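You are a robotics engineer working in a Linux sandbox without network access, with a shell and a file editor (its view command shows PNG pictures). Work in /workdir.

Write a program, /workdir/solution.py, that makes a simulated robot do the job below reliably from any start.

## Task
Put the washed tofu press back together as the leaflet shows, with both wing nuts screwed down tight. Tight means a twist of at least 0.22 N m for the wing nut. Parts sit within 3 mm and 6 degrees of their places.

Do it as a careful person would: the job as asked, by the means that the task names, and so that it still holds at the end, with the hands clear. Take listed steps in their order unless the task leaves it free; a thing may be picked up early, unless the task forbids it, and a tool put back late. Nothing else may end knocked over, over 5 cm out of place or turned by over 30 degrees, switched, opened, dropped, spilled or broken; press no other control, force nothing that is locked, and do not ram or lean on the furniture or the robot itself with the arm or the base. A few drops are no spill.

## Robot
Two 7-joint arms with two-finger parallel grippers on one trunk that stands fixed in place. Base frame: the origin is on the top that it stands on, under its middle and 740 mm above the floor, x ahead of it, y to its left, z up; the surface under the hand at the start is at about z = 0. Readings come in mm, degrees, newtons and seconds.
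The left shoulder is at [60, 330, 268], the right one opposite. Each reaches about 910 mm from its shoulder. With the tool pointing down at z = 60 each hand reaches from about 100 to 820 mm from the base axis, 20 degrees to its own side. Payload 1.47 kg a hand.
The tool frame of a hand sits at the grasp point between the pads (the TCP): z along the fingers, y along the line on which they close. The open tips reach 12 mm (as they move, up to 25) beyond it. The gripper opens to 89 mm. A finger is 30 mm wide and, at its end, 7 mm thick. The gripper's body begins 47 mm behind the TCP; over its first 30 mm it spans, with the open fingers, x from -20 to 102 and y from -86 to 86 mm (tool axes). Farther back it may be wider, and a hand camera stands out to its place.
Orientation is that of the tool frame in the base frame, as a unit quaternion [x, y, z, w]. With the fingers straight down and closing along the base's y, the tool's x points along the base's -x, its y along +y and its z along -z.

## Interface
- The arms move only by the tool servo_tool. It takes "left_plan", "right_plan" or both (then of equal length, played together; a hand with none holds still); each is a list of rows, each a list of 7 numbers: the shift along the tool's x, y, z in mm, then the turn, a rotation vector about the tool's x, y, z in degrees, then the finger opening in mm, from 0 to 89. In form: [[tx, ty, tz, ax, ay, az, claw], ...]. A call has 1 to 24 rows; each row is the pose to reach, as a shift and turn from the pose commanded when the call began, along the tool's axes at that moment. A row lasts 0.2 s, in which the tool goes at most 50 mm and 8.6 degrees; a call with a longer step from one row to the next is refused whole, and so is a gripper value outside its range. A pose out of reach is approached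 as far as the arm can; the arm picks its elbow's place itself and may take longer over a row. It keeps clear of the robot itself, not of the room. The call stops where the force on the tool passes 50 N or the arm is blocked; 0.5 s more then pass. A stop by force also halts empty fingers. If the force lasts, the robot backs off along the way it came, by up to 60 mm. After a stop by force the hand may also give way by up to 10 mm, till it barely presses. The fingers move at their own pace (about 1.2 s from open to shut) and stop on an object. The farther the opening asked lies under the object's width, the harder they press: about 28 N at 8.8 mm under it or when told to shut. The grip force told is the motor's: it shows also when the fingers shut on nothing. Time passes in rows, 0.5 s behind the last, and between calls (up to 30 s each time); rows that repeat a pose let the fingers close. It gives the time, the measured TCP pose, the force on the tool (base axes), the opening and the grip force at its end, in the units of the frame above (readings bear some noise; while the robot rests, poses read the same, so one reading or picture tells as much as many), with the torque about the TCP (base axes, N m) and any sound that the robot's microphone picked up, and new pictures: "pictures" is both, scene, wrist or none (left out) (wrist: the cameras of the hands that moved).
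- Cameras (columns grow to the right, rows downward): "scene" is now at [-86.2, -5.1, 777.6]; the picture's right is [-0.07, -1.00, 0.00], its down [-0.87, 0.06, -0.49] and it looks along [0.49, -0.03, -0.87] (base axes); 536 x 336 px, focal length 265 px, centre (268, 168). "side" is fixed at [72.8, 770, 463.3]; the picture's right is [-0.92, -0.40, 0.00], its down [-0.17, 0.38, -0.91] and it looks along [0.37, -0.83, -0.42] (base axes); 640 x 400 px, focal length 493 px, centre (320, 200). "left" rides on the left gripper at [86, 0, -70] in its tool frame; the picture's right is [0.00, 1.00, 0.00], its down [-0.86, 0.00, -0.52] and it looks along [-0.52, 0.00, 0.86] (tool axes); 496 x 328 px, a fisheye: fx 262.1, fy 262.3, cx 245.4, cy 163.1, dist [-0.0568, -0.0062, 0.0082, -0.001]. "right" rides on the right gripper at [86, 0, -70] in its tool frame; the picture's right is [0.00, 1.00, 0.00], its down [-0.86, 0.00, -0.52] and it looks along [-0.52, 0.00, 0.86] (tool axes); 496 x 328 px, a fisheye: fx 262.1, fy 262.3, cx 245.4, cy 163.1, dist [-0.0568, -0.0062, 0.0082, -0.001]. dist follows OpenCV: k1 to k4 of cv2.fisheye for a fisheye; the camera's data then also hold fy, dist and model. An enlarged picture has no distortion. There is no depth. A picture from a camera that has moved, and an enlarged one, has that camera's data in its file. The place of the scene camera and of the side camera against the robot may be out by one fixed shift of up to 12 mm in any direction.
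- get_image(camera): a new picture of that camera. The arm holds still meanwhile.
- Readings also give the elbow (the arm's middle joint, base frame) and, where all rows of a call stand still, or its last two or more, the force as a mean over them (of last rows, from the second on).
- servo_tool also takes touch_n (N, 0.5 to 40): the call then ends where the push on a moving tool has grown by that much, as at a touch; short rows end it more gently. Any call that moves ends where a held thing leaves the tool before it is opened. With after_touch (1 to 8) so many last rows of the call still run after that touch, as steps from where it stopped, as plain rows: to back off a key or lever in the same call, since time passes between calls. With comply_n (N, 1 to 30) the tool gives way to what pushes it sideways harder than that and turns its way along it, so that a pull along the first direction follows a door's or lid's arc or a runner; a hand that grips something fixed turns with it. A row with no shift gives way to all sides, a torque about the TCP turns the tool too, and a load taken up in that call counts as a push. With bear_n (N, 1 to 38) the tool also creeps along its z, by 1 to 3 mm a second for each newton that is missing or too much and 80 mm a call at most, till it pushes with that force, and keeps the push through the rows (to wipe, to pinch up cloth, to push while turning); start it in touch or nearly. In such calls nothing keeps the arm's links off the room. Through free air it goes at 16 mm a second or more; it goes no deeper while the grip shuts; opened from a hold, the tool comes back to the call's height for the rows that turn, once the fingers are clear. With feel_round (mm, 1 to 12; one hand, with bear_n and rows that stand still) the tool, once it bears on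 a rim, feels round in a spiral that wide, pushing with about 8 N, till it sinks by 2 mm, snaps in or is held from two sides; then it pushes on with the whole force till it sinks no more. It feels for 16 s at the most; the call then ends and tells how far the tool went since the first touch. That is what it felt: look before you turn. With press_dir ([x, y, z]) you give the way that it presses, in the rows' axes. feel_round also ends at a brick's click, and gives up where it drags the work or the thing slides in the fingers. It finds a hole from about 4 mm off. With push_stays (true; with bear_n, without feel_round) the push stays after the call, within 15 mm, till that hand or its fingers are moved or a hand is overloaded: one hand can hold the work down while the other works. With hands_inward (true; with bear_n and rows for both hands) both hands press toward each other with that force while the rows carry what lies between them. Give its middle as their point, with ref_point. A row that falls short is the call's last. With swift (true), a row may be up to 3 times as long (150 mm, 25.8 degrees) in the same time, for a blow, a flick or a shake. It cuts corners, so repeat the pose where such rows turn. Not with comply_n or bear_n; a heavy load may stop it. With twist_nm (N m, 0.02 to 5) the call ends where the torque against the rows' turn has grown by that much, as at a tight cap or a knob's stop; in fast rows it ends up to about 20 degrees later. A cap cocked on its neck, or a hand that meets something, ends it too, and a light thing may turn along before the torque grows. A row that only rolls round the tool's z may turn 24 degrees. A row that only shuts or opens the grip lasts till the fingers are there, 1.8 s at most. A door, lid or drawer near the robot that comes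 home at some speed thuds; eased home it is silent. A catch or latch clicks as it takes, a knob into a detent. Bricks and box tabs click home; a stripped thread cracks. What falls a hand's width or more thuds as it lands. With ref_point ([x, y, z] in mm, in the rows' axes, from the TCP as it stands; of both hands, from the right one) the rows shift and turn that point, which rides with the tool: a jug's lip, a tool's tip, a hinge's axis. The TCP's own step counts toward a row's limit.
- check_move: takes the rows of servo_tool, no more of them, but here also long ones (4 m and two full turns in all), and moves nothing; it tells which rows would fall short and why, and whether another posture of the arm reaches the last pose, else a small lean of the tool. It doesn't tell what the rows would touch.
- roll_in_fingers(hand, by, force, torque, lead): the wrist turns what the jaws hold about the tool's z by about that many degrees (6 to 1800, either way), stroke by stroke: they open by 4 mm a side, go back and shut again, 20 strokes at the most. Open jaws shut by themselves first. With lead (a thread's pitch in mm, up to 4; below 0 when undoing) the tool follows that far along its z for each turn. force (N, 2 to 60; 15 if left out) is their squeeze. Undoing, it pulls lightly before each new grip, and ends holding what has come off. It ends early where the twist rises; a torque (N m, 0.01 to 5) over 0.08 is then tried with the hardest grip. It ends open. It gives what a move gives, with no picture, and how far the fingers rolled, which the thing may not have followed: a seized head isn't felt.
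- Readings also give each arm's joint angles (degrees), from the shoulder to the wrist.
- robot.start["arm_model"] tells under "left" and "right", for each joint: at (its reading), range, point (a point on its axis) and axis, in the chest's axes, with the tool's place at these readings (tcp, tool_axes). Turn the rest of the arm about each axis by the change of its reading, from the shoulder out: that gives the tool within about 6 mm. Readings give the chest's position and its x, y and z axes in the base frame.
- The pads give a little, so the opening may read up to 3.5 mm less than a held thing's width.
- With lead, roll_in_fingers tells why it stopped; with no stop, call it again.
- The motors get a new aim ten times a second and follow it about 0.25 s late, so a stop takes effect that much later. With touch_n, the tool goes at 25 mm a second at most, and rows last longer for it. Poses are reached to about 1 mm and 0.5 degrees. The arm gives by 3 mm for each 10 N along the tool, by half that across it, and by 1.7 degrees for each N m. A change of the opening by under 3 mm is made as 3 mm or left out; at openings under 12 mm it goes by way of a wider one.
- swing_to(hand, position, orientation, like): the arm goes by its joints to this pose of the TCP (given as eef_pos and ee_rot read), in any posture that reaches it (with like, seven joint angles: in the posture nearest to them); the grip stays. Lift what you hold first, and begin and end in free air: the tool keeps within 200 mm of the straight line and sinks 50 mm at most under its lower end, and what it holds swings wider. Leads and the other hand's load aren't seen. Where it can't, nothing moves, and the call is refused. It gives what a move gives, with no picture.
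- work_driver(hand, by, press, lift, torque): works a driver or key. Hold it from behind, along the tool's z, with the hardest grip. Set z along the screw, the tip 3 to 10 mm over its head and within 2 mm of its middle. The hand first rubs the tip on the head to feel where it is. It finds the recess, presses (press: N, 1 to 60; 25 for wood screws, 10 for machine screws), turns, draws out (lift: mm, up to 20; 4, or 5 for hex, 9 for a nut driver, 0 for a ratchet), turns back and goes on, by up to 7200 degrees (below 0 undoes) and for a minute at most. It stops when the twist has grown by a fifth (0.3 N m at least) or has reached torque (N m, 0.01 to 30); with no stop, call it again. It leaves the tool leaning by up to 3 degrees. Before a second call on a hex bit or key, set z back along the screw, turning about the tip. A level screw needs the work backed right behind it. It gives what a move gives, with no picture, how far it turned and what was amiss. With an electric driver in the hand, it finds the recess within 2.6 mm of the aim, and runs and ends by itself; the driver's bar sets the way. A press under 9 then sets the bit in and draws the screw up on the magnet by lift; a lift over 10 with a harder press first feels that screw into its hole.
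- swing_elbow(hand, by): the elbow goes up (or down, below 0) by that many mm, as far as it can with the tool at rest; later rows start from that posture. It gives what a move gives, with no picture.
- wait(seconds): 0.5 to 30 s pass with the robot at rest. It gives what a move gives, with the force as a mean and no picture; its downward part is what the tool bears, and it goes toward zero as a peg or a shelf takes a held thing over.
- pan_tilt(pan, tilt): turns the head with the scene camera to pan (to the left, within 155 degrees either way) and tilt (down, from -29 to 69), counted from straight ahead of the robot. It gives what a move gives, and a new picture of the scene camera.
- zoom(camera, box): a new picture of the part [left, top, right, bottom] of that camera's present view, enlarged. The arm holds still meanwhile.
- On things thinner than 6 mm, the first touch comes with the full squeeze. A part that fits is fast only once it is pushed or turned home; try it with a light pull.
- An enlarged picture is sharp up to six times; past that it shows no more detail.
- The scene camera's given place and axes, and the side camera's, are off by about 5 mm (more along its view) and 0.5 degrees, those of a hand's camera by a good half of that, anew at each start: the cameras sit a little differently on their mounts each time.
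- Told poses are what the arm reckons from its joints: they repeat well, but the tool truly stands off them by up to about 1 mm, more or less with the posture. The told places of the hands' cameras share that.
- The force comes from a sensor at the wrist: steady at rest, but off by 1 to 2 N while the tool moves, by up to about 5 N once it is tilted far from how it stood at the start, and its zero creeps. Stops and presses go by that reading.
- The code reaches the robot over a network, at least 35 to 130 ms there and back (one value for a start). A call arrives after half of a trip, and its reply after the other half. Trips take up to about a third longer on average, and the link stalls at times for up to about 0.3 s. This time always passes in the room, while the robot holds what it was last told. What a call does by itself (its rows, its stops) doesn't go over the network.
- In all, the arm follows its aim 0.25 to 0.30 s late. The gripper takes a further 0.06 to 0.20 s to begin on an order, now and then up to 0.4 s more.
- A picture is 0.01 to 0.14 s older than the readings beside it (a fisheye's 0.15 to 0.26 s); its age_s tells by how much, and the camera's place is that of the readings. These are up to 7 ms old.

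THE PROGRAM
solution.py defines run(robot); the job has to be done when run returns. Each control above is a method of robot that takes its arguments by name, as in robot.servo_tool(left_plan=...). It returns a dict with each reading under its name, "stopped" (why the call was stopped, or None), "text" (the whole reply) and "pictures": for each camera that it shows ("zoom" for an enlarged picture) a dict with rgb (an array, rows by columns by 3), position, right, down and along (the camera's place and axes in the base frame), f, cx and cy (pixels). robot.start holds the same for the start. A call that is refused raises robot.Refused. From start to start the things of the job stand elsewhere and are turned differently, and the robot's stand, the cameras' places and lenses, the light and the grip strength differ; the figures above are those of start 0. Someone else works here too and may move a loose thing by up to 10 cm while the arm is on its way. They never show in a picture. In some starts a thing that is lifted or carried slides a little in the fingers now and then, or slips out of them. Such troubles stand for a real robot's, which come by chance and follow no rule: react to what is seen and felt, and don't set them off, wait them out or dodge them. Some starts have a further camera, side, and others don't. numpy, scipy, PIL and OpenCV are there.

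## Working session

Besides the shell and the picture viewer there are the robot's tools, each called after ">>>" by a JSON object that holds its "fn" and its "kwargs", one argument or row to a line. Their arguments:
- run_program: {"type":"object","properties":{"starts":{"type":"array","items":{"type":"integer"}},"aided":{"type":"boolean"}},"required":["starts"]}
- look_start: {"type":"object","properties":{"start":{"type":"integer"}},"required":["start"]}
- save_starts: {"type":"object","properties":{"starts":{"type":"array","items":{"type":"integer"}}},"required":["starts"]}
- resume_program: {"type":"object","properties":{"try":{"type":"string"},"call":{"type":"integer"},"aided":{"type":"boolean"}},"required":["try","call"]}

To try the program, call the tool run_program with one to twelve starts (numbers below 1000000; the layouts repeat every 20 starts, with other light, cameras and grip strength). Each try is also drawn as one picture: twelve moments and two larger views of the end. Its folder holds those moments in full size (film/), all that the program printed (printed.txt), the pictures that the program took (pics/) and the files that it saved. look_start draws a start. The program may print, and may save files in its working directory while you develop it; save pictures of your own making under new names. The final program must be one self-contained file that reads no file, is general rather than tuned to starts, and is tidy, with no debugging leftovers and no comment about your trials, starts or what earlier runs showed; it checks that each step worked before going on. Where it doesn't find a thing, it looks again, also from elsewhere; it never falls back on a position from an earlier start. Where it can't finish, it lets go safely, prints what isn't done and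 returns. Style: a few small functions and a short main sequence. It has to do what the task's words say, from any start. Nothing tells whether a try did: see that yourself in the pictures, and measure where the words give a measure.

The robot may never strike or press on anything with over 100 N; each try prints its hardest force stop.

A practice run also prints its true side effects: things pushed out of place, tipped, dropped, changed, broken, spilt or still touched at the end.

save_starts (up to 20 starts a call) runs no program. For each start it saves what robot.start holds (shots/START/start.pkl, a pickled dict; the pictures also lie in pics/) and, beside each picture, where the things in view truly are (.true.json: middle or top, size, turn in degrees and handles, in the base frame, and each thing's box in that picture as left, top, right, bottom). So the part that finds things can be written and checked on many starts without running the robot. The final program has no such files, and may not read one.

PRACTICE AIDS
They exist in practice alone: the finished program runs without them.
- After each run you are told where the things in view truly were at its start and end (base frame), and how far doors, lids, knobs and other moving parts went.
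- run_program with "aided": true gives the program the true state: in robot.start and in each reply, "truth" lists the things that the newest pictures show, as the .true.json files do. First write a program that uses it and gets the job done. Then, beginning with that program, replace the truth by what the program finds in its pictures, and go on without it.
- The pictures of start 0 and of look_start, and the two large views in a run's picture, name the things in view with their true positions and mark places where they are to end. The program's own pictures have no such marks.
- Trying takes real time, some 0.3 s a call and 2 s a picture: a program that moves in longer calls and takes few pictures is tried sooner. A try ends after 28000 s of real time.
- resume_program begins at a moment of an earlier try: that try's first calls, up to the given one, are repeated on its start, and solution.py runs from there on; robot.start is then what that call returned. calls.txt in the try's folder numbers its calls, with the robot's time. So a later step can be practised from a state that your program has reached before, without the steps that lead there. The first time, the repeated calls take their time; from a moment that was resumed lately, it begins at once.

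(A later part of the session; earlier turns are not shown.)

```bash
cd /workdir/dev; cat -n p9_*.py
```

```text
     1	from p8_parts import *
     2	# ---------------------------------------------------------------- the wing nuts
     3	
     4	THREAD_START, PITCH = 124.7, 1.25
     5	STROKE, LAG, FORK, FORK_OPEN = 230.0, 27.0, 20.5, 56.0
     6	SNUG, TIGHT = 0.1, 0.32
     7	NUT_STEPS = [Step(NUT, shift(side * STUD_X, 0, THREAD_START), STUD_TOP - THREAD_START, 0, 4) for side in SIDES]
     8	HUB_GRASPS = [Grasp(shift(z=2) @ turn("x", 180) @ turn("z", spin) @ shift(z=-finger_reach(18)), 18, 0) for spin in (0, 180)]
     9	
    10	
    11	def stands(nut):
    12	    return tilt_of(nut.pose) < 12
    13	
    14	
    15	def even_out(nut):
    16	    """Takes the wings as level and the nut as resting on the table or a board, as near as it does."""
    17	    lowest, tips = nut.outline[:, 2].min(), apply(nut.pose, (0, 0, 17))
    18	    ground = 0 if lowest < 4 else 8 if lowest < 12 else lowest
    19	    if stands(nut):
    20	        nut.pose = upright(*nut.pose[:2, 3], ground, yaw_of(nut.pose))
    21	    elif tilt_of(nut.pose) < 168:
    22	        heading = np.degrees(np.arctan2(nut.pose[0, 2], -nut.pose[1, 2]))
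    23	        nut.pose = upright(*tips[:2], tips[2] + ground - lowest, heading) @ turn("x", tilt_of(nut.pose)) @ shift(z=-17)
    24	    return ground
    25	
    26	
    27	def tipping_plans(cell, nut):
    28	    """Ways to take a lying nut by its wing tips and set it down tipped up, or first at a handier place."""
    29	    level = Thing(NUT, nut.pose)
    30	    ground, tilt = even_out(level), tilt_of(nut.pose)
    31	    over = upright(*apply(level.pose, (0, 0, 17))[:2], ground + 1.5 + finger_reach(41), yaw_of(level.pose))
    32	    grasps = [Grasp(inv(level.pose) @ over @ shift(y=-offset) @ turn("x", 180) @ turn("z", spin), 41, abs(offset - 5) / 4, play)
    33	              for offset in (-9, -5, 0, 5, 9, 12) for spin in (90, -90) for play in (13, 9)]
    34	    grasps = [grasp._replace(cost=grasp.cost + 3 * (grasp.play < 13)) for grasp in grasps]
    35	    nut.pose = level.pose
    36	    plans = shifting_plans(cell, nut, free_places(cell, nut, turn("x", max(0, tilt - 63))), grasps, 70)
    37	    if not plans or plans[0].cost > DETOUR + 5:
    38	        places = [place for place in free_places(cell, nut, turn("x", tilt)) if place[0, 2] > 0.4]
    39	        plans += [plan._replace(cost=plan.cost + DETOUR) for plan in shifting_plans(cell, nut, places, grasps)]
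    40	    return sorted((plan for plan in plans if plan.cost < 28), key=lambda plan: plan.cost)
    41	
    42	
    43	def sweep(cell, arm, stud):
    44	    """The cost of a stroke at the stud, the tool's yaw at which it starts, and the arm's posture halfway."""
    45	    hand, options = hand_shape(round(FORK_OPEN)).skin, []
    46	    place = *stud[:2, 3], BAR_TOP + 4 + finger_reach(FORK)
    47	    obstacles = [(thing.kind, thing.pose) for thing in cell.of(LEAFLET) if thing.pose is not None] + cell.frame
    48	    for swivel in (0, 20, -20, 40, -40):
    49	        start = outward(arm, stud[:3, 3]) + swivel + STROKE / 2
    50	        tools = [pointing_down(*place, start - angle) for angle in np.linspace(0, STROKE, 9)]
    51	        angles, costs = cell.postures(arm, tools)
    52	        room = min(clearance(apply(tool, hand), obstacles, 30) for tool in tools)
    53	        options.append((costs.max() + abs(swivel) / 20 + (30 - room if room > 8 else np.inf), start))
    54	    return min(options)
    55	
    56	
    57	def turn_nut(arm, degrees, limit, pace=20, **options):
    58	    """Turns the hand clockwise; tells whether the twist grew by the limit."""
    59	    count = int(np.clip(np.ceil(degrees / pace), 1, 24))
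    60	    arm.play([[0, 0, 0, 0, 0, degrees * (row + 1) / count, arm.opening] for row in range(count)], twist_nm=limit, **options)
    61	    note("turn", degrees, limit, str(arm.reply["stopped"])[:60], arm.pose[2, 3], arm.angles[6], arm.reading("force"), str(arm.reading("wrist_torque")), arm.gap)  #D
    62	    return bool(arm.reply["stopped"])
    63	
    64	
    65	def start_nut(cell, nut, step):
    66	    """Brings the nut from wherever it is onto its stud and gives it the first turn."""
    67	    def planner(cell, nut):
    68	        if not stands(nut):
    69	            return tipping_plans(cell, nut)
    70	        even_out(nut)
    71	        stud = cell.base.pose @ step.seat
    72	        able = [arm for arm in cell.arms if sweep(cell, arm, stud)[0] < np.inf]
    73	        plans = plans_for(cell, nut, nut.pose, [stud @ turn("z", yaw) for yaw in range(0, 360, 60)], HUB_GRASPS)
    74	        return ([plan for plan in plans if plan.arm in able]
    75	                or shifting_plans(cell, nut, [place for place in free_places(cell, nut, np.eye(4))
    76	                                              if norm((place - nut.pose)[:2, 3]) > 200], HUB_GRASPS))
    77	
    78	    if not cell.holder(nut):
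    79	        fetch(cell, nut, planner)
    80	    arm = cell.holder(nut)
    81	    yaw = sweep(cell, arm, cell.base.pose @ step.seat)[1] + yaw_of(turn("x", 180) @ arm.hold)
    82	    insert(cell, arm, step.seat @ turn("z", yaw - yaw_of(cell.base.pose)), step)
    83	    turn_nut(arm, STROKE, 0.2, bear_n=3)
    84	    nut.pose = upright(*(cell.base.pose @ step.seat)[:3, 3], yaw_of(arm.load_pose) + LAG)
    85	    nut.step, nut.seat, nut.turned_by, arm.held = step, inv(cell.base.pose) @ nut.pose, arm, None
    86	    arm.fingers(FORK_OPEN)
    87	    measure_nut(cell, arm, nut)
    88	
    89	
    90	def measure_nut(cell, arm, nut):
    91	    """Looks how far down its stud the nut is and how its wings stand, from where the hand is or else from the side."""
    92	    for swivel in (None, 40, -40):
    93	        if swivel is not None:
    94	            if not face(cell, arm, nut.middle, 230, [(swivel, 0), (swivel, 15), (0, 0)]):
    95	                continue
    96	            measure_base(cell, arm, arm.look(cell.base.outline))
    97	        view = arm.look(apply(nut.pose, box_corners((-24, 24), (-24, 24), (-10, 26))))
    98	        for yaws, spread, least in (((0, -25, 25), (1, 1, 1.5, 1, 1, 8), SURE), (range(0, 180, 20), (2, 2, 4, 3, 3, 8), LIKELY)):
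    99	            merit, pose = surest(examine(NUT, nut.pose @ turn("z", yaw), view, spread, cell.occluders(nut)) for yaw in yaws)
   100	            dump("nut", view, [(NUT, pose)], merit, pose[2, 3], untwist(inv(nut.pose) @ pose))  #D
   101	            if merit > least and tilt_of(pose) < 8 and pose[2, 3] < THREAD_START + 4:
   102	                nut.pose = upright(*pose[:3, 3], yaw_of(pose))
   103	                nut.seat = inv(cell.base.pose) @ nut.pose
   104	                return
   105	    nut.lose()
   106	    raise Trouble("a wing nut is not on its stud")
   107	
   108	
   109	def fork(cell, arm, nut, start):
   110	    """Sets the jaws on either side of the nut's wings; gives the degrees that are left of the stroke."""
   111	    def astride():
   112	        return pointing_down(*nut.pose[:2, 3], nut.pose[2, 3] + 4 + finger_reach(FORK), start - spent) @ inv(arm.bias)
   113	
   114	    spent = (start - yaw_of(nut.pose)) % 180
   115	    if norm((astride() - arm.aim)[:3, 3]) > 6:
   116	        arm.fingers(FORK_OPEN)
   117	        cell.travel(arm, raised(astride(), 30))
   118	        measure_nut(cell, arm, nut)
   119	        spent += (start - spent - yaw_of(nut.pose) + 90) % 180 - 90
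   120	        cell.travel(arm, raised(astride(), 30))
   121	        if not arm.line(astride(), 4, touch_n=5):
   122	            raise Trouble("the jaws don't get round a wing nut")
   123	    else:
   124	        back = (yaw_of(astride()) - yaw_of(arm.aim) + 60) % 360 - 60
   125	        move, count = untwist(inv(arm.aim) @ astride())[:3], int(abs(back) / 22) + 1
   126	        arm.play([[*move * (row + 1) / count, 0, 0, -back * (row + 1) / count, FORK_OPEN] for row in range(count)])
   127	        arm.go(astride())
   128	    arm.fingers(FORK)
   129	    return STROKE - spent
   130	
   131	
   132	def stroke(cell, arm, nut, start, torque, most):
   133	    """Turns the nut by one stroke, in small steps once it resists; gives the torque that it took."""
   134	    degrees = min(fork(cell, arm, nut, start), most + LAG)
   135	    idle, before, taken = arm.reading("wrist_torque")[2], yaw_of(arm.pose), [0.0]
   136	
   137	    def turned():
   138	        return (before - yaw_of(arm.pose) + 20) % 360 - 20
   139	
   140	    if turn_nut(arm, degrees, min(torque, 0.2), pace=10 if nut.pose[2, 3] < BAR_TOP + 1.2 else 20):
   141	        while max(taken) < torque and turned() < degrees and len(taken) < 16:
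   142	            arm.play([[0, 0, 0, 0, 0, 1 if taken[-1] > 0.15 else 2, FORK]] * 3)
   143	            taken.append(arm.reading("wrist_torque")[2] - idle)
   144	            note("  step", taken[-1], turned(), arm.gap, arm.reading("finger_force"))  #D
   145	        note("steps", idle, np.array(taken), turned())  #D
   146	    nut.pose = nut.pose @ turn("z", -max(0, turned() - LAG))
   147	    arm.fingers(FORK_OPEN)
   148	    measure_nut(cell, arm, nut)
   149	    return max(taken)
   150	
   151	
   152	def screw(cell, nut, torque, down_to=0.0):
   153	    """Screws the nut down its stud until it takes the torque, or until it is down to that height."""
   154	    arm = nut.turned_by
   155	    start = sweep(cell, arm, nut.pose)[1]
   156	    for _ in range(24):
   157	        left = (nut.pose[2, 3] - down_to) / PITCH * 360
   158	        if left < 40:
   159	            return
   160	        if stroke(cell, arm, nut, start, torque, left) >= 0.9 * torque:
   161	            if nut.pose[2, 3] < BAR_TOP + 3:
   162	                return
   163	            raise Trouble("a wing nut binds above the cross bar")
   164	    raise Trouble("a wing nut doesn't get tight")
   165	
   166	
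   167	# ---------------------------------------------------------------- the job
   168	
   169	def persist(cell, action, *arguments):
   170	    """Tries the action until it works, clearing up after each failure; gives up when it no longer gets on."""
   171	    failures = collections.Counter()
   172	    while True:
   173	        try:
   174	            if failures:
   175	                take_stock(cell)
   176	            return action(cell, *arguments)
   177	        except Trouble as trouble:
   178	            note("TROUBLE", trouble)  #D
   179	            print(f"That didn't work: {trouble}.")
   180	            stage = len(cell.seated())
   181	            failures[stage] += 1
   182	            if failures[stage] == 12:
   183	                raise
   184	            if not isinstance(trouble, Moved):
   185	                clear_up(cell)
   186	
   187	
   188	def clear_up(cell):
   189	    """Lifts the hands out of the work, and puts down what they still hold."""
   190	    for arm in cell.arms:
   191	        try:
   192	            arm.check_hold()
   193	            arm.line(raised(arm.aim, np.clip(OVER_STUDS + 30 - arm.aim[2, 3], 0, 60)), 10)
   194	            if arm.held:
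   195	                put_aside(cell, arm)
   196	        except Trouble as trouble:
   197	            note("TROUBLE in clearing up", trouble)  #D
   198	            print(f"While clearing up: {trouble}.")
   199	
   200	
   201	def take_stock(cell):
   202	    """Finds the parts that have been lost. Long walls that nothing locks yet may have been hit, and are checked anew."""
   203	    lost = [thing for thing in cell.of(*PARTS) if thing.pose is None and thing.sought_at]
   204	    for thing in lost:
   205	        seek(cell, thing)
   206	    if lost and all(thing.kind is not SHORT_WALL for thing in cell.seated()):
   207	        for wall in cell.of(LONG_WALL):
   208	            wall.seat = wall.step = None
   209	
   210	
   211	def survey(cell):
   212	    view = overview(cell)
   213	    pick_out(cell, cell.of(LEAFLET, BASE), view, TABLE)
   214	    if cell.base.pose is None:
   215	        seek(cell, cell.base)
   216	    for arm in cell.arms:
   217	        persist(cell, calibrate, arm)
   218	    align_head(cell, view)
   219	    pick_out(cell, cell.of(*PARTS), view, TABLE)
   220	    find_boards(cell, view)
   221	    for spot in np.array(LOOKOUTS[1::-1]):
   222	        view = lookout(cell, spot)
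   223	        if view is not None:
   224	            sharpen(cell, view)
   225	            pick_out(cell, cell.of(*PARTS), view, square(spot, 250))
   226	            find_boards(cell, view)
   227	
   228	
   229	def part_for(cell, step):
   230	    """The thing that has been put on in that step, or else the nearest loose one of its kind."""
   231	    place = (cell.base.pose @ step.seat)[:3, 3]
   232	    things = [thing for thing in cell.of(step.kind) if thing.step is step or thing.step is None]
   233	    return min(things, key=lambda thing: (thing.step is None, not cell.holder(thing),
   234	                                          np.inf if thing.pose is None else norm(thing.middle - place)))
   235	
   236	
   237	def build(cell):
   238	    """Does those of the leaflet's steps that are still open."""
   239	    for step in STEPS:
   240	        thing = part_for(cell, step)
   241	        if thing.step is None:
   242	            assemble(cell, thing, step)
   243	            cell.forget_refusals()
   244	            save(cell, step.kind.name)  #D
   245	
   246	
   247	def fasten(cell):
   248	    """Runs the first nut down to the bar and the second till it is snug, then tightens them in turn."""
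   249	    for step, down_to in zip(NUT_STEPS, (BAR_TOP + 0.2, 0)):
   250	        nut = part_for(cell, step)
   251	        if nut.step is None:
   252	            start_nut(cell, nut, step)
   253	            cell.forget_refusals()
   254	        screw(cell, nut, SNUG, down_to)
   255	        save(cell, "nut")  #D
   256	    for torque, step in itertools.product((0.6 * TIGHT, TIGHT, TIGHT), NUT_STEPS):
   257	        screw(cell, part_for(cell, step), torque)
   258	
   259	
   260	def withdraw(cell):
   261	    """Lowers whatever a hand still holds until it rests, lets go, and takes both hands away."""
   262	    for arm in cell.arms:
   263	        try:
   264	            if arm.held:
   265	                arm.line(raised(arm.aim, -arm.aim[2, 3]), 5, touch_n=4)
   266	                let_go(arm)
   267	            cell.park(arm)
   268	        except Trouble as trouble:
   269	            print(f"While withdrawing: {trouble}.")
   270	            arm.line(raised(arm.aim, 100))
   271	
   272	
   273	def run(robot):
   274	    cell = Cell(robot)
   275	    try:
   276	        survey(cell)
   277	        persist(cell, build)
   278	        persist(cell, fasten)
   279	        print("The press is together and both wing nuts are tight.")
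   280	    except Trouble as trouble:
   281	        missing = [thing.kind.name for thing in cell.of(*PARTS) if thing.seat is None]
   282	        print(f"Not done: {trouble}. The wing nuts are not tight. Not in place: {', '.join(missing) or 'nothing'}.")
   283	    withdraw(cell)
```

```bash
cd /workdir/dev; cat mock.py runmock.sh debug.py tr.py x7.py res.py; ls ../runs | tail -30
```

```text
"""Kinematic stand-in for the robot, perception replaced by the truth: tests the planning only."""
import pickle,sys,json,time,types,subprocess,os,traceback
subprocess.run(['python3','/workdir/dev/build.py','out=/workdir/tmp/mock_sol%d.py'%os.getpid()+''])
os.makedirs('/workdir/tmp/mock',exist_ok=True); os.chdir('/workdir/tmp/mock')
exec(open('/workdir/tmp/mock_sol%d.py'%os.getpid()).read())
VERB='v' in sys.argv
_print=print
def print(*a,**k):
    if not str(a[0]).startswith(('That didn','The press is','While')): _print(*a,**k)
LOG=[]
def note(*a):
    LOG.append(' '.join(map(_fmt,a)))
    if VERB: print(LOG[-1][:200])
def save(*a): pass
class Mock:
    class Refused(Exception): pass
    def __init__(s,n):
        s.start=pickle.load(open('/workdir/shots/%d/start.pkl'%n,'rb'))
        s.r={k:v for k,v in s.start.items()}
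        s.calls=0; s.chains={}; s.pose={}; s.cell=None; s.worst=99
    def setup(s,cell):
        s.cell=cell
        for a in cell.arms:
            s.chains[a.name]=a.chain; s.set(a.name,a.pose,a.angles)
    def set(s,h,pose,angles):
        s.pose[h]=pose; s.r[h+'_eef_pos']=pose[:3,3].tolist(); s.r[h+'_ee_rot']=Rotation.from_matrix(pose[:3,:3]).as_quat().tolist(); s.r[h+'_joint angles']=list(angles)
    def reply(s,stopped=None):
        s.calls+=1; return dict(s.r,stopped=stopped,text='')
    def track(s,h,rows):
        q=np.array(s.r[h+'_joint angles']); out=[]
        for row in rows:
            g=s.pose[h]@twist(row[:6]); a,ok=s.chains[h].solve(g[None],q[None])
            if not ok[0]: return out,False
            q=a[0]; out.append((g,q,row[6]))
        return out,True
    def servo_tool(s,left_plan=None,right_plan=None,**o):
        h='left' if left_plan else 'right'; rows=left_plan or right_plan
        assert 1<=len(rows)<=24
        d=np.diff(np.vstack([np.zeros(7),rows]),axis=0)
        assert (norm(d[:,:3],axis=1)<=50).all() and ((norm(d[:,3:6],axis=1)<=8.6)|(norm(d[:,3:5],axis=1)<1e-6)&(abs(d[:,5])<=24)).all(),d
        assert all(0<=r[6]<=89 for r in rows)
        arm=[a for a in s.cell.arms if a.name==h][0]
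        out,ok=s.track(h,rows[::max(1,len(rows)//3)][:-1]+rows[-1:]) if len(rows)>1 else s.track(h,rows)
        if out: s.set(h,*out[-1][:2]); s.r[h+'_finger_gap']=max(out[-1][2],arm.width if arm.held else 0)
        if not ok: note('MOCK short',h,np.array(s.r[h+'_joint angles']),[f.name for f in traceback.extract_stack()[-6:-2]])
        return s.reply(None)
    def check_move(s,left_plan=None,right_plan=None):
        h='left' if left_plan else 'right'; rows=left_plan or right_plan
        return dict(text='ok' if s.track(h,rows[::3]+rows[-1:])[1] else 'fall short')
    def swing_to(s,hand,position,orientation,like):
        g=shift(*position); g[:3,:3]=Rotation.from_quat(orientation).as_matrix(); s.set(hand,g,like); return s.reply()
    def wait(s,seconds): return s.reply()
def look(self,points,settle=True):
    if self.held: self.held.pose=self.load_pose
    return types.SimpleNamespace(tool=self.pose)
Arm.look=look
TRUE={}
def survey(cell):
    cell.robot.setup(cell)
    T=from_truth(json.load(open('/workdir/shots/%d/pics/000_scene.true.json'%N))['things'])
    for f in ('left','right','side'):
        p='/workdir/shots/%d/pics/000_%s.true.json'%(N,f)
        if os.path.exists(p):
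            T+=[t for t in from_truth(json.load(open(p))['things']) if all(gap_between(t.pose,u.pose)[0]>1 for u in T)]
    for t in T:
        next(u for u in cell.things if u.kind is t.kind and u.pose is None).pose=t.pose
    miss=[u.kind.name for u in cell.things if u.pose is None]
    if miss: note('MISSING',miss)
    for u in cell.things:
        if u.pose is None and u.kind is NUT: u.pose=upright(250,-170,9,30)@turn('x',90)@shift(z=-11)
    for arm in cell.arms: cell.park(arm)
    for arm in cell.arms:
        n=sum(face(cell,arm,cell.base.pose[:3,3],310,sl) for sl in (((-110, 0), (-90, 10), (-130, 20)), ((0, 20), (30, 30), (-30, 30)),((110, 0), (90, 10), (130, 20)), ((0, -15), (40, -15), (-40, -15), (0, 0))))
        if n<4: note('CAL',arm.name,n)
    for spot in np.array(LOOKOUTS[1::-1]):
        if face_anyhow(cell,np.array([*spot,0.]),440) is None: note('NOLOOK',spot)
    if HOOK: HOOK(cell)
HOOK=None
def refind(cell,arm,thing): pass
def seek(cell,thing): thing.pose=thing.sought_at[-1]
def measure_hold(cell,arm,view): arm.held.pose=arm.load_pose
def measure_base(cell,arm,view): return True
def sits(cell,arm,thing,seat):
    arm.fingers(OPEN); arm.go(raised(arm.aim,45)); return True
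def grip(arm,thing,grasp):
    arm.held,arm.hold,arm.width=thing,inv(arm.pose)@thing.pose,grasp.width; arm.fingers(grasp.width-10); return True
def measure_nut(cell,arm,nut): nut.seat=inv(cell.base.pose)@nut.pose
_stroke=stroke
def stroke(cell,arm,nut,start,torque,most):
    _stroke(cell,arm,nut,start,torque,most); nut.pose=raised(nut.pose,max(-3.5,BAR_TOP-nut.pose[2,3]))
    return 1 if nut.pose[2,3]<BAR_TOP+.1 else 0
_lay=lay_down
def lay_down(cell,arm,target):
    t=arm.held; _lay(cell,arm,target); t.pose=target
    note('laid',t.kind.name,target[:3,3],tilt_of(target))
if __name__=='__main__':
  for N in [int(a) for a in sys.argv[1:] if a.isdigit()]:
    t0=time.process_time(); LOG.clear(); m=Mock(N); run(m)
    plans=[l.split() for l in LOG if l.startswith('plan')]
    pl=[re.match(r'plan (.*) (left|right) ([\d.]+)',l).groups() for l in LOG if l.startswith('plan')]
    print(N,'cpu %d calls %d'%(time.process_time()-t0,m.calls),' '.join('%s:%s%d'%(n[:2]+n[-1],h[0],float(c)) for n,h,c in pl[1::2]),flush=True)
    for l in list(dict.fromkeys(LOG)):
        if l.split()[0] in ('TROUBLE','MOCK','CAL','NOLOOK','MISSING','refused','nudge'): print('    ',l[:150])
export OMP_NUM_THREADS=1 OPENBLAS_NUM_THREADS=1
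cd /workdir/dev; rm -f /workdir/tmp/mk_*.txt /workdir/tmp/mock_sol*.py
echo "$@" | tr ' ' '\n' | xargs -P2 -I{} sh -c 'python3 ${MOCK:-mock.py} {} > /workdir/tmp/mk_{}.txt 2>&1'
for n in "$@"; do cat /workdir/tmp/mk_$n.txt; done
import pickle
np.set_printoptions(suppress=True,linewidth=200,precision=2)
_log=open('log.txt','w'); _n=[0]
def _fmt(a):
    if isinstance(a,np.ndarray): return '['+' '.join('%.2f'%v if abs(v)<20 else '%.0f'%v for v in a.ravel())+']'
    if isinstance(a,float): return '%.2f'%a
    return str(a)
def note(*a): print(*map(_fmt,a),file=_log,flush=True)
def dump(tag,view,items,*a,others=()):
    _n[0]+=1
    note('#%d'%_n[0],tag,*a)
    im=view.rgb[...,::-1].astype(np.uint8).copy()
    for shape,pose in items:
        p,w=view.visible_edges(shape,pose,others)
        if not len(p): continue
        px,n,o,st=view.match_edges(apply(pose,p),w@pose[:3,:3].T,2.5)
        for q,oo,s in zip(px.round().astype(int),o,st): im[q[1],q[0]]=(0,220,0) if s>3 and abs(oo)<1 else (0,0,255)
    cv2.imwrite('d%03d.png'%_n[0],im)
    pickle.dump(dict(rgb=view.rgb.astype(np.uint8),told=view.told,pose=view.pose,f=view.f,centre=view.centre,gap=getattr(view,'gap',None),items=[(s.name,p) for s,p in items],others=[(s.name,p) for s,p in others]),open('d%03d.pkl'%_n[0],'wb'))
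_s=[0]
def save(cell,tag=''):
    _s[0]+=1
    t=max(a.reply.get('t',0) for a in cell.arms)
    note('SAVED state%d'%_s[0],tag,'t',t)
    pickle.dump([(t.kind.name, t.pose, t.seat) for t in cell.things] + [a.correction for a in cell.arms]+[cell.head_correction], open("state%d.pkl"%_s[0], "wb"))
import re
def heard(arm):
    r=arm.reply
    m=re.search(r'.{0,60}(sound|heard|thud|crack|click|microphone).{0,100}',r.get('text',''))
    if m: note('HEARD t',r.get('t'),m.group(0))
    st=str(r['stopped'])
    if r['stopped'] and 'torque grew' not in st and 'changed by as much' not in st: note('STOP t',r.get('t'),st[:170])
from p9_nuts import *
KINDS={'tofu press base':BASE,'slotted floor':FLOOR,'long side wall':LONG_WALL,'short end wall':SHORT_WALL,'pressing lid':LID,'cross bar':BAR,'wing nut':NUT,'tofu press leaflet':LEAFLET,'first tofu press board':FIRST_BOARD,'second tofu press board':SECOND_BOARD}
def from_truth(things):
    out=[]
    for t in things:
        k=KINDS.get(t['name'])
        if k is None: continue
        c=t['centre']; P=upright(*c,t['yaw'])
        if k is NUT and t['tilt']>45: P=P@turn('x',90)
        if k is LEAFLET: P=upright(c[0],c[1],0,t['yaw']+90)@shift(-96.5)
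        else: P=P@shift(z=-t['size'][2]/2)
        out.append(Thing(k,P))
    return out
def run(robot):
    cell=Cell(robot); L,R=cell.arms
    cell.park(R)
    cell.travel(L,pointing_down(400,330,300,150))
    note(L.angles)
    for sign in (1,-1):
      for wrap in (0,1):
        rows=[[0,0,0,0,0,sign*((a+180)%360-180 if wrap else a),89] for a in range(25,301,25)]
        note(sign,wrap,robot.check_move(left_plan=rows)['text'][:200])
    poses=[pointing_down(400,330,300,150-a,a/8) for a in range(25,301,25)]
    note('lean',robot.check_move(left_plan=[[*untwist(inv(L.aim)@p).tolist(),89] for p in poses])['text'][:200])
    poses=[pointing_down(400,330,300,150-a,a/8) for a in range(8,193,8)]
    try:
        L.play([[*untwist(inv(L.aim)@p).tolist(),89] for p in poses]); note('played',L.angles)
    except Trouble as t: note(t)
    for goal in ((400,330,300,0),(250,330,130,0),(230,330,130,0),(500,0,300,0),(300,-200,250,-40),(400,330,300,0),(250,500,200,40),(100,200,250,-40),(400,330,300,0)):
        ok=L.line(pointing_down(*goal),45); note(goal,ok,L.angles)
def resumed(robot,run,start,name='state'):
    st=pickle.load(open('/workdir/shots/%d/start.pkl'%(start%20),'rb')); st.update({k:v for k,v in robot.wait(seconds=0.5).items() if k!='pictures'}); robot.start=st
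    cell=Cell(robot); S=pickle.load(open('/workdir/runs/%s/%s.pkl'%(run,name),'rb'))
    byname={k.name:k for k in KINDS.values()}
    cell.things=[]
    for n,p,seat in S[:13]:
        cell.things.append(Thing(byname[n],p)); cell.things[-1].seat=seat
    for a,c in zip(cell.arms,S[13:15]): a.correction=c; a.opening=min(OPEN,round(a.gap))
    if len(S)>15: cell.head_correction=S[15]
    return cell
[Dec 29 ~00:00] run 022 (8 starts, 60 min): 4 ok. Failures: flipped-wrist swings near feet, lid check too strict, base spun by fork pulses in tightening. resume_program replays diverge on long histories.
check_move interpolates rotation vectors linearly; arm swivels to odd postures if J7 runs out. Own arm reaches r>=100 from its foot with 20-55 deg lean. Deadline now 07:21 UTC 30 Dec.
008_start6
008_start9
009_start0
010_start0
011_start0
012_start0
013_start0
014_start0
015_start0
016_start0
017_start0
018_start0
019_start0
020_start0
021_start1
021_start15
021_start2
022_start10
022_start12
022_start15
022_start2
022_start3
022_start5
022_start7
022_start8
023_start2
024_start8
025_start8
026_start8
027_start2
```

```bash
cd /workdir; grep -E "turn|step" runs/022_start3/log.txt | tail -80 | cut -c1-230
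```

```text
turn 91.50 0.19 stopped in row 6 (right hand): the torque grew by the amount 146.10 55.40 [0.70 1.10 -0.50] [-0.01 -0.01  0.14] 17.60
  step -0.01 35.02 22.40 [0.00]
  step 0.05 36.74 20.40 [1.00]
  step 0.14 38.58 21.10 [2.80]
  step -0.01 40.45 23.90 [0.10]
  step 0.06 43.10 21.10 [2.30]
  step -0.02 44.97 28.80 [0.60]
  step -0.01 46.95 22.80 [1.40]
  step 0.00 48.72 30.00 [0.70]
  step -0.01 50.59 30.00 [0.10]
  step 0.69 51.89 21.10 [21]
steps -0.01 [0.00 -0.01 0.05 0.14 -0.01 0.06 -0.02 -0.01 0.00 -0.01 0.69] 51.89
turn 160.34 0.19 stopped in row 4 (left hand): the torque grew by the amount  148.30 9.10 [-1.30 -1.30 0.60] [-0.11  0.   -0.03] 16.80
  step -0.01 39.95 22.80 [0.00]
  step 0.00 41.87 20.00 [0.00]
  step -0.01 43.90 20.00 [0.10]
  step 0.02 45.96 20.00 [0.80]
  step 0.08 47.92 21.10 [3.30]
  step -0.01 50.13 20.40 [0.10]
  step 0.02 52.09 20.90 [1.00]
  step 0.00 54.35 20.90 [0.10]
  step 0.01 55.73 20.90 [0.00]
  step -0.01 57.84 21.60 [0.50]
  step 0.05 59.89 21.10 [1.30]
  step 0.00 62.30 20.00 [0.00]
  step 0.00 63.73 20.00 [0.10]
  step 0.04 65.99 20.90 [1.40]
  step 0.00 68.10 24.40 [0.10]
steps -0.02 [0.00 -0.01 0.00 -0.01 0.02 0.08 -0.01 0.02 0.00 0.01 -0.01 0.05 0.00 0.00 0.04 0.00] 68.10
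turn 117.23 0.19 stopped in row 4 (left hand): the torque grew by the amount  148.60 -26.80 [-1.40 -0.50 0.90] [-0.13  0.   -0.03] 17.20
  step -0.01 37.34 20.90 [0.00]
  step 0.00 39.15 20.90 [0.00]
  step 0.00 41.35 20.90 [0.10]
  step 0.00 43.39 20.90 [0.10]
  step 0.00 45.27 20.90 [0.10]
  step -0.01 46.97 24.80 [1.20]
  step 0.00 49.24 30.40 [0.20]
  step 0.00 51.02 20.90 [0.10]
  step 0.02 53.38 20.40 [0.30]
  step 0.07 54.91 21.60 [2.80]
  step 0.00 56.94 23.70 [0.00]
  step 0.03 59.13 20.90 [0.70]
  step -0.01 61.00 26.70 [0.10]
  step 0.05 63.27 20.90 [1.70]
  step -0.01 65.38 30.00 [0.00]
steps -0.02 [0.00 -0.01 0.00 0.00 0.00 0.00 -0.01 0.00 0.00 0.02 0.07 0.00 0.03 -0.01 0.05 -0.01] 65.38
turn 81.44 0.19 stopped in row 4 (left hand): the torque grew by the amount  147.60 -59.00 [-0.20 0.70 0.40] [-0.1  -0.02 -0.03] 16.80
  step 0.00 37.10 21.60 [0.00]
  step 0.01 39.01 21.60 [0.00]
  step 0.00 40.98 21.60 [0.00]
  step 0.00 43.05 21.60 [0.20]
  step 0.01 44.79 23.90 [0.10]
  step 0.00 47.21 28.00 [1.10]
  step 0.00 48.90 29.50 [0.20]
  step 0.00 51.01 29.50 [0.10]
  step 0.05 53.01 21.10 [2.20]
  step 0.00 54.91 29.50 [0.50]
  step 0.01 56.85 30.00 [0.00]
  step 0.05 59.11 21.60 [1.80]
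  step 0.66 59.88 20.90 [20]
steps -0.03 [0.00 0.00 0.01 0.00 0.00 0.01 0.00 0.00 0.00 0.05 0.00 0.01 0.05 0.66] 59.88
turn 68.58 0.20 stopped in row 5 (right hand): the torque grew by the amount 146.30 78.00 [1.60 -2.50 0.20] [-0.17 -0.02  0.15] 21.10
  step 0.35 33.44 22.00 [15.80]
steps -0.01 [0.00 0.35] 33.44
turn 229.47 0.20 stopped in row 4 (left hand): the torque grew by the amount  147.90 81.00 [0.00 -1.10 0.50] [-0.11 -0.02 -0.04] 17.20
  step -0.01 36.79 22.40 [0.00]
  step 0.00 38.86 19.60 [0.10]
  step 0.00 40.82 19.60 [0.10]
  step 0.00 42.85 19.60 [0.10]
  step 0.03 44.77 20.00 [0.90]
  step 0.11 46.55 21.10 [2.50]
  step 0.68 47.63 21.10 [21]
steps -0.02 [0.00 -0.01 0.00 0.00 0.00 0.03 0.11 0.68] 47.63
turn 67.11 0.20 stopped in row 5 (right hand): the torque grew by the amount 147.40 80.50 [2.80 -1.20 -0.30] [-0.11 -0.06  0.3 ] 22.80
  step 0.59 34.79 23.20 [17.90]
steps -0.01 [0.00 0.59] 34.79
turn 211.18 0.20 stopped in row 6 (left hand): the torque grew by the amount  147.50 63.00 [0.00 -0.20 0.40] [-0.05 -0.01  0.42] 21.10
  step 0.11 37.07 22.80 [2.00]
  step 0.58 38.13 22.40 [16.70]
steps -0.02 [0.00 0.11 0.58] 38.13
```

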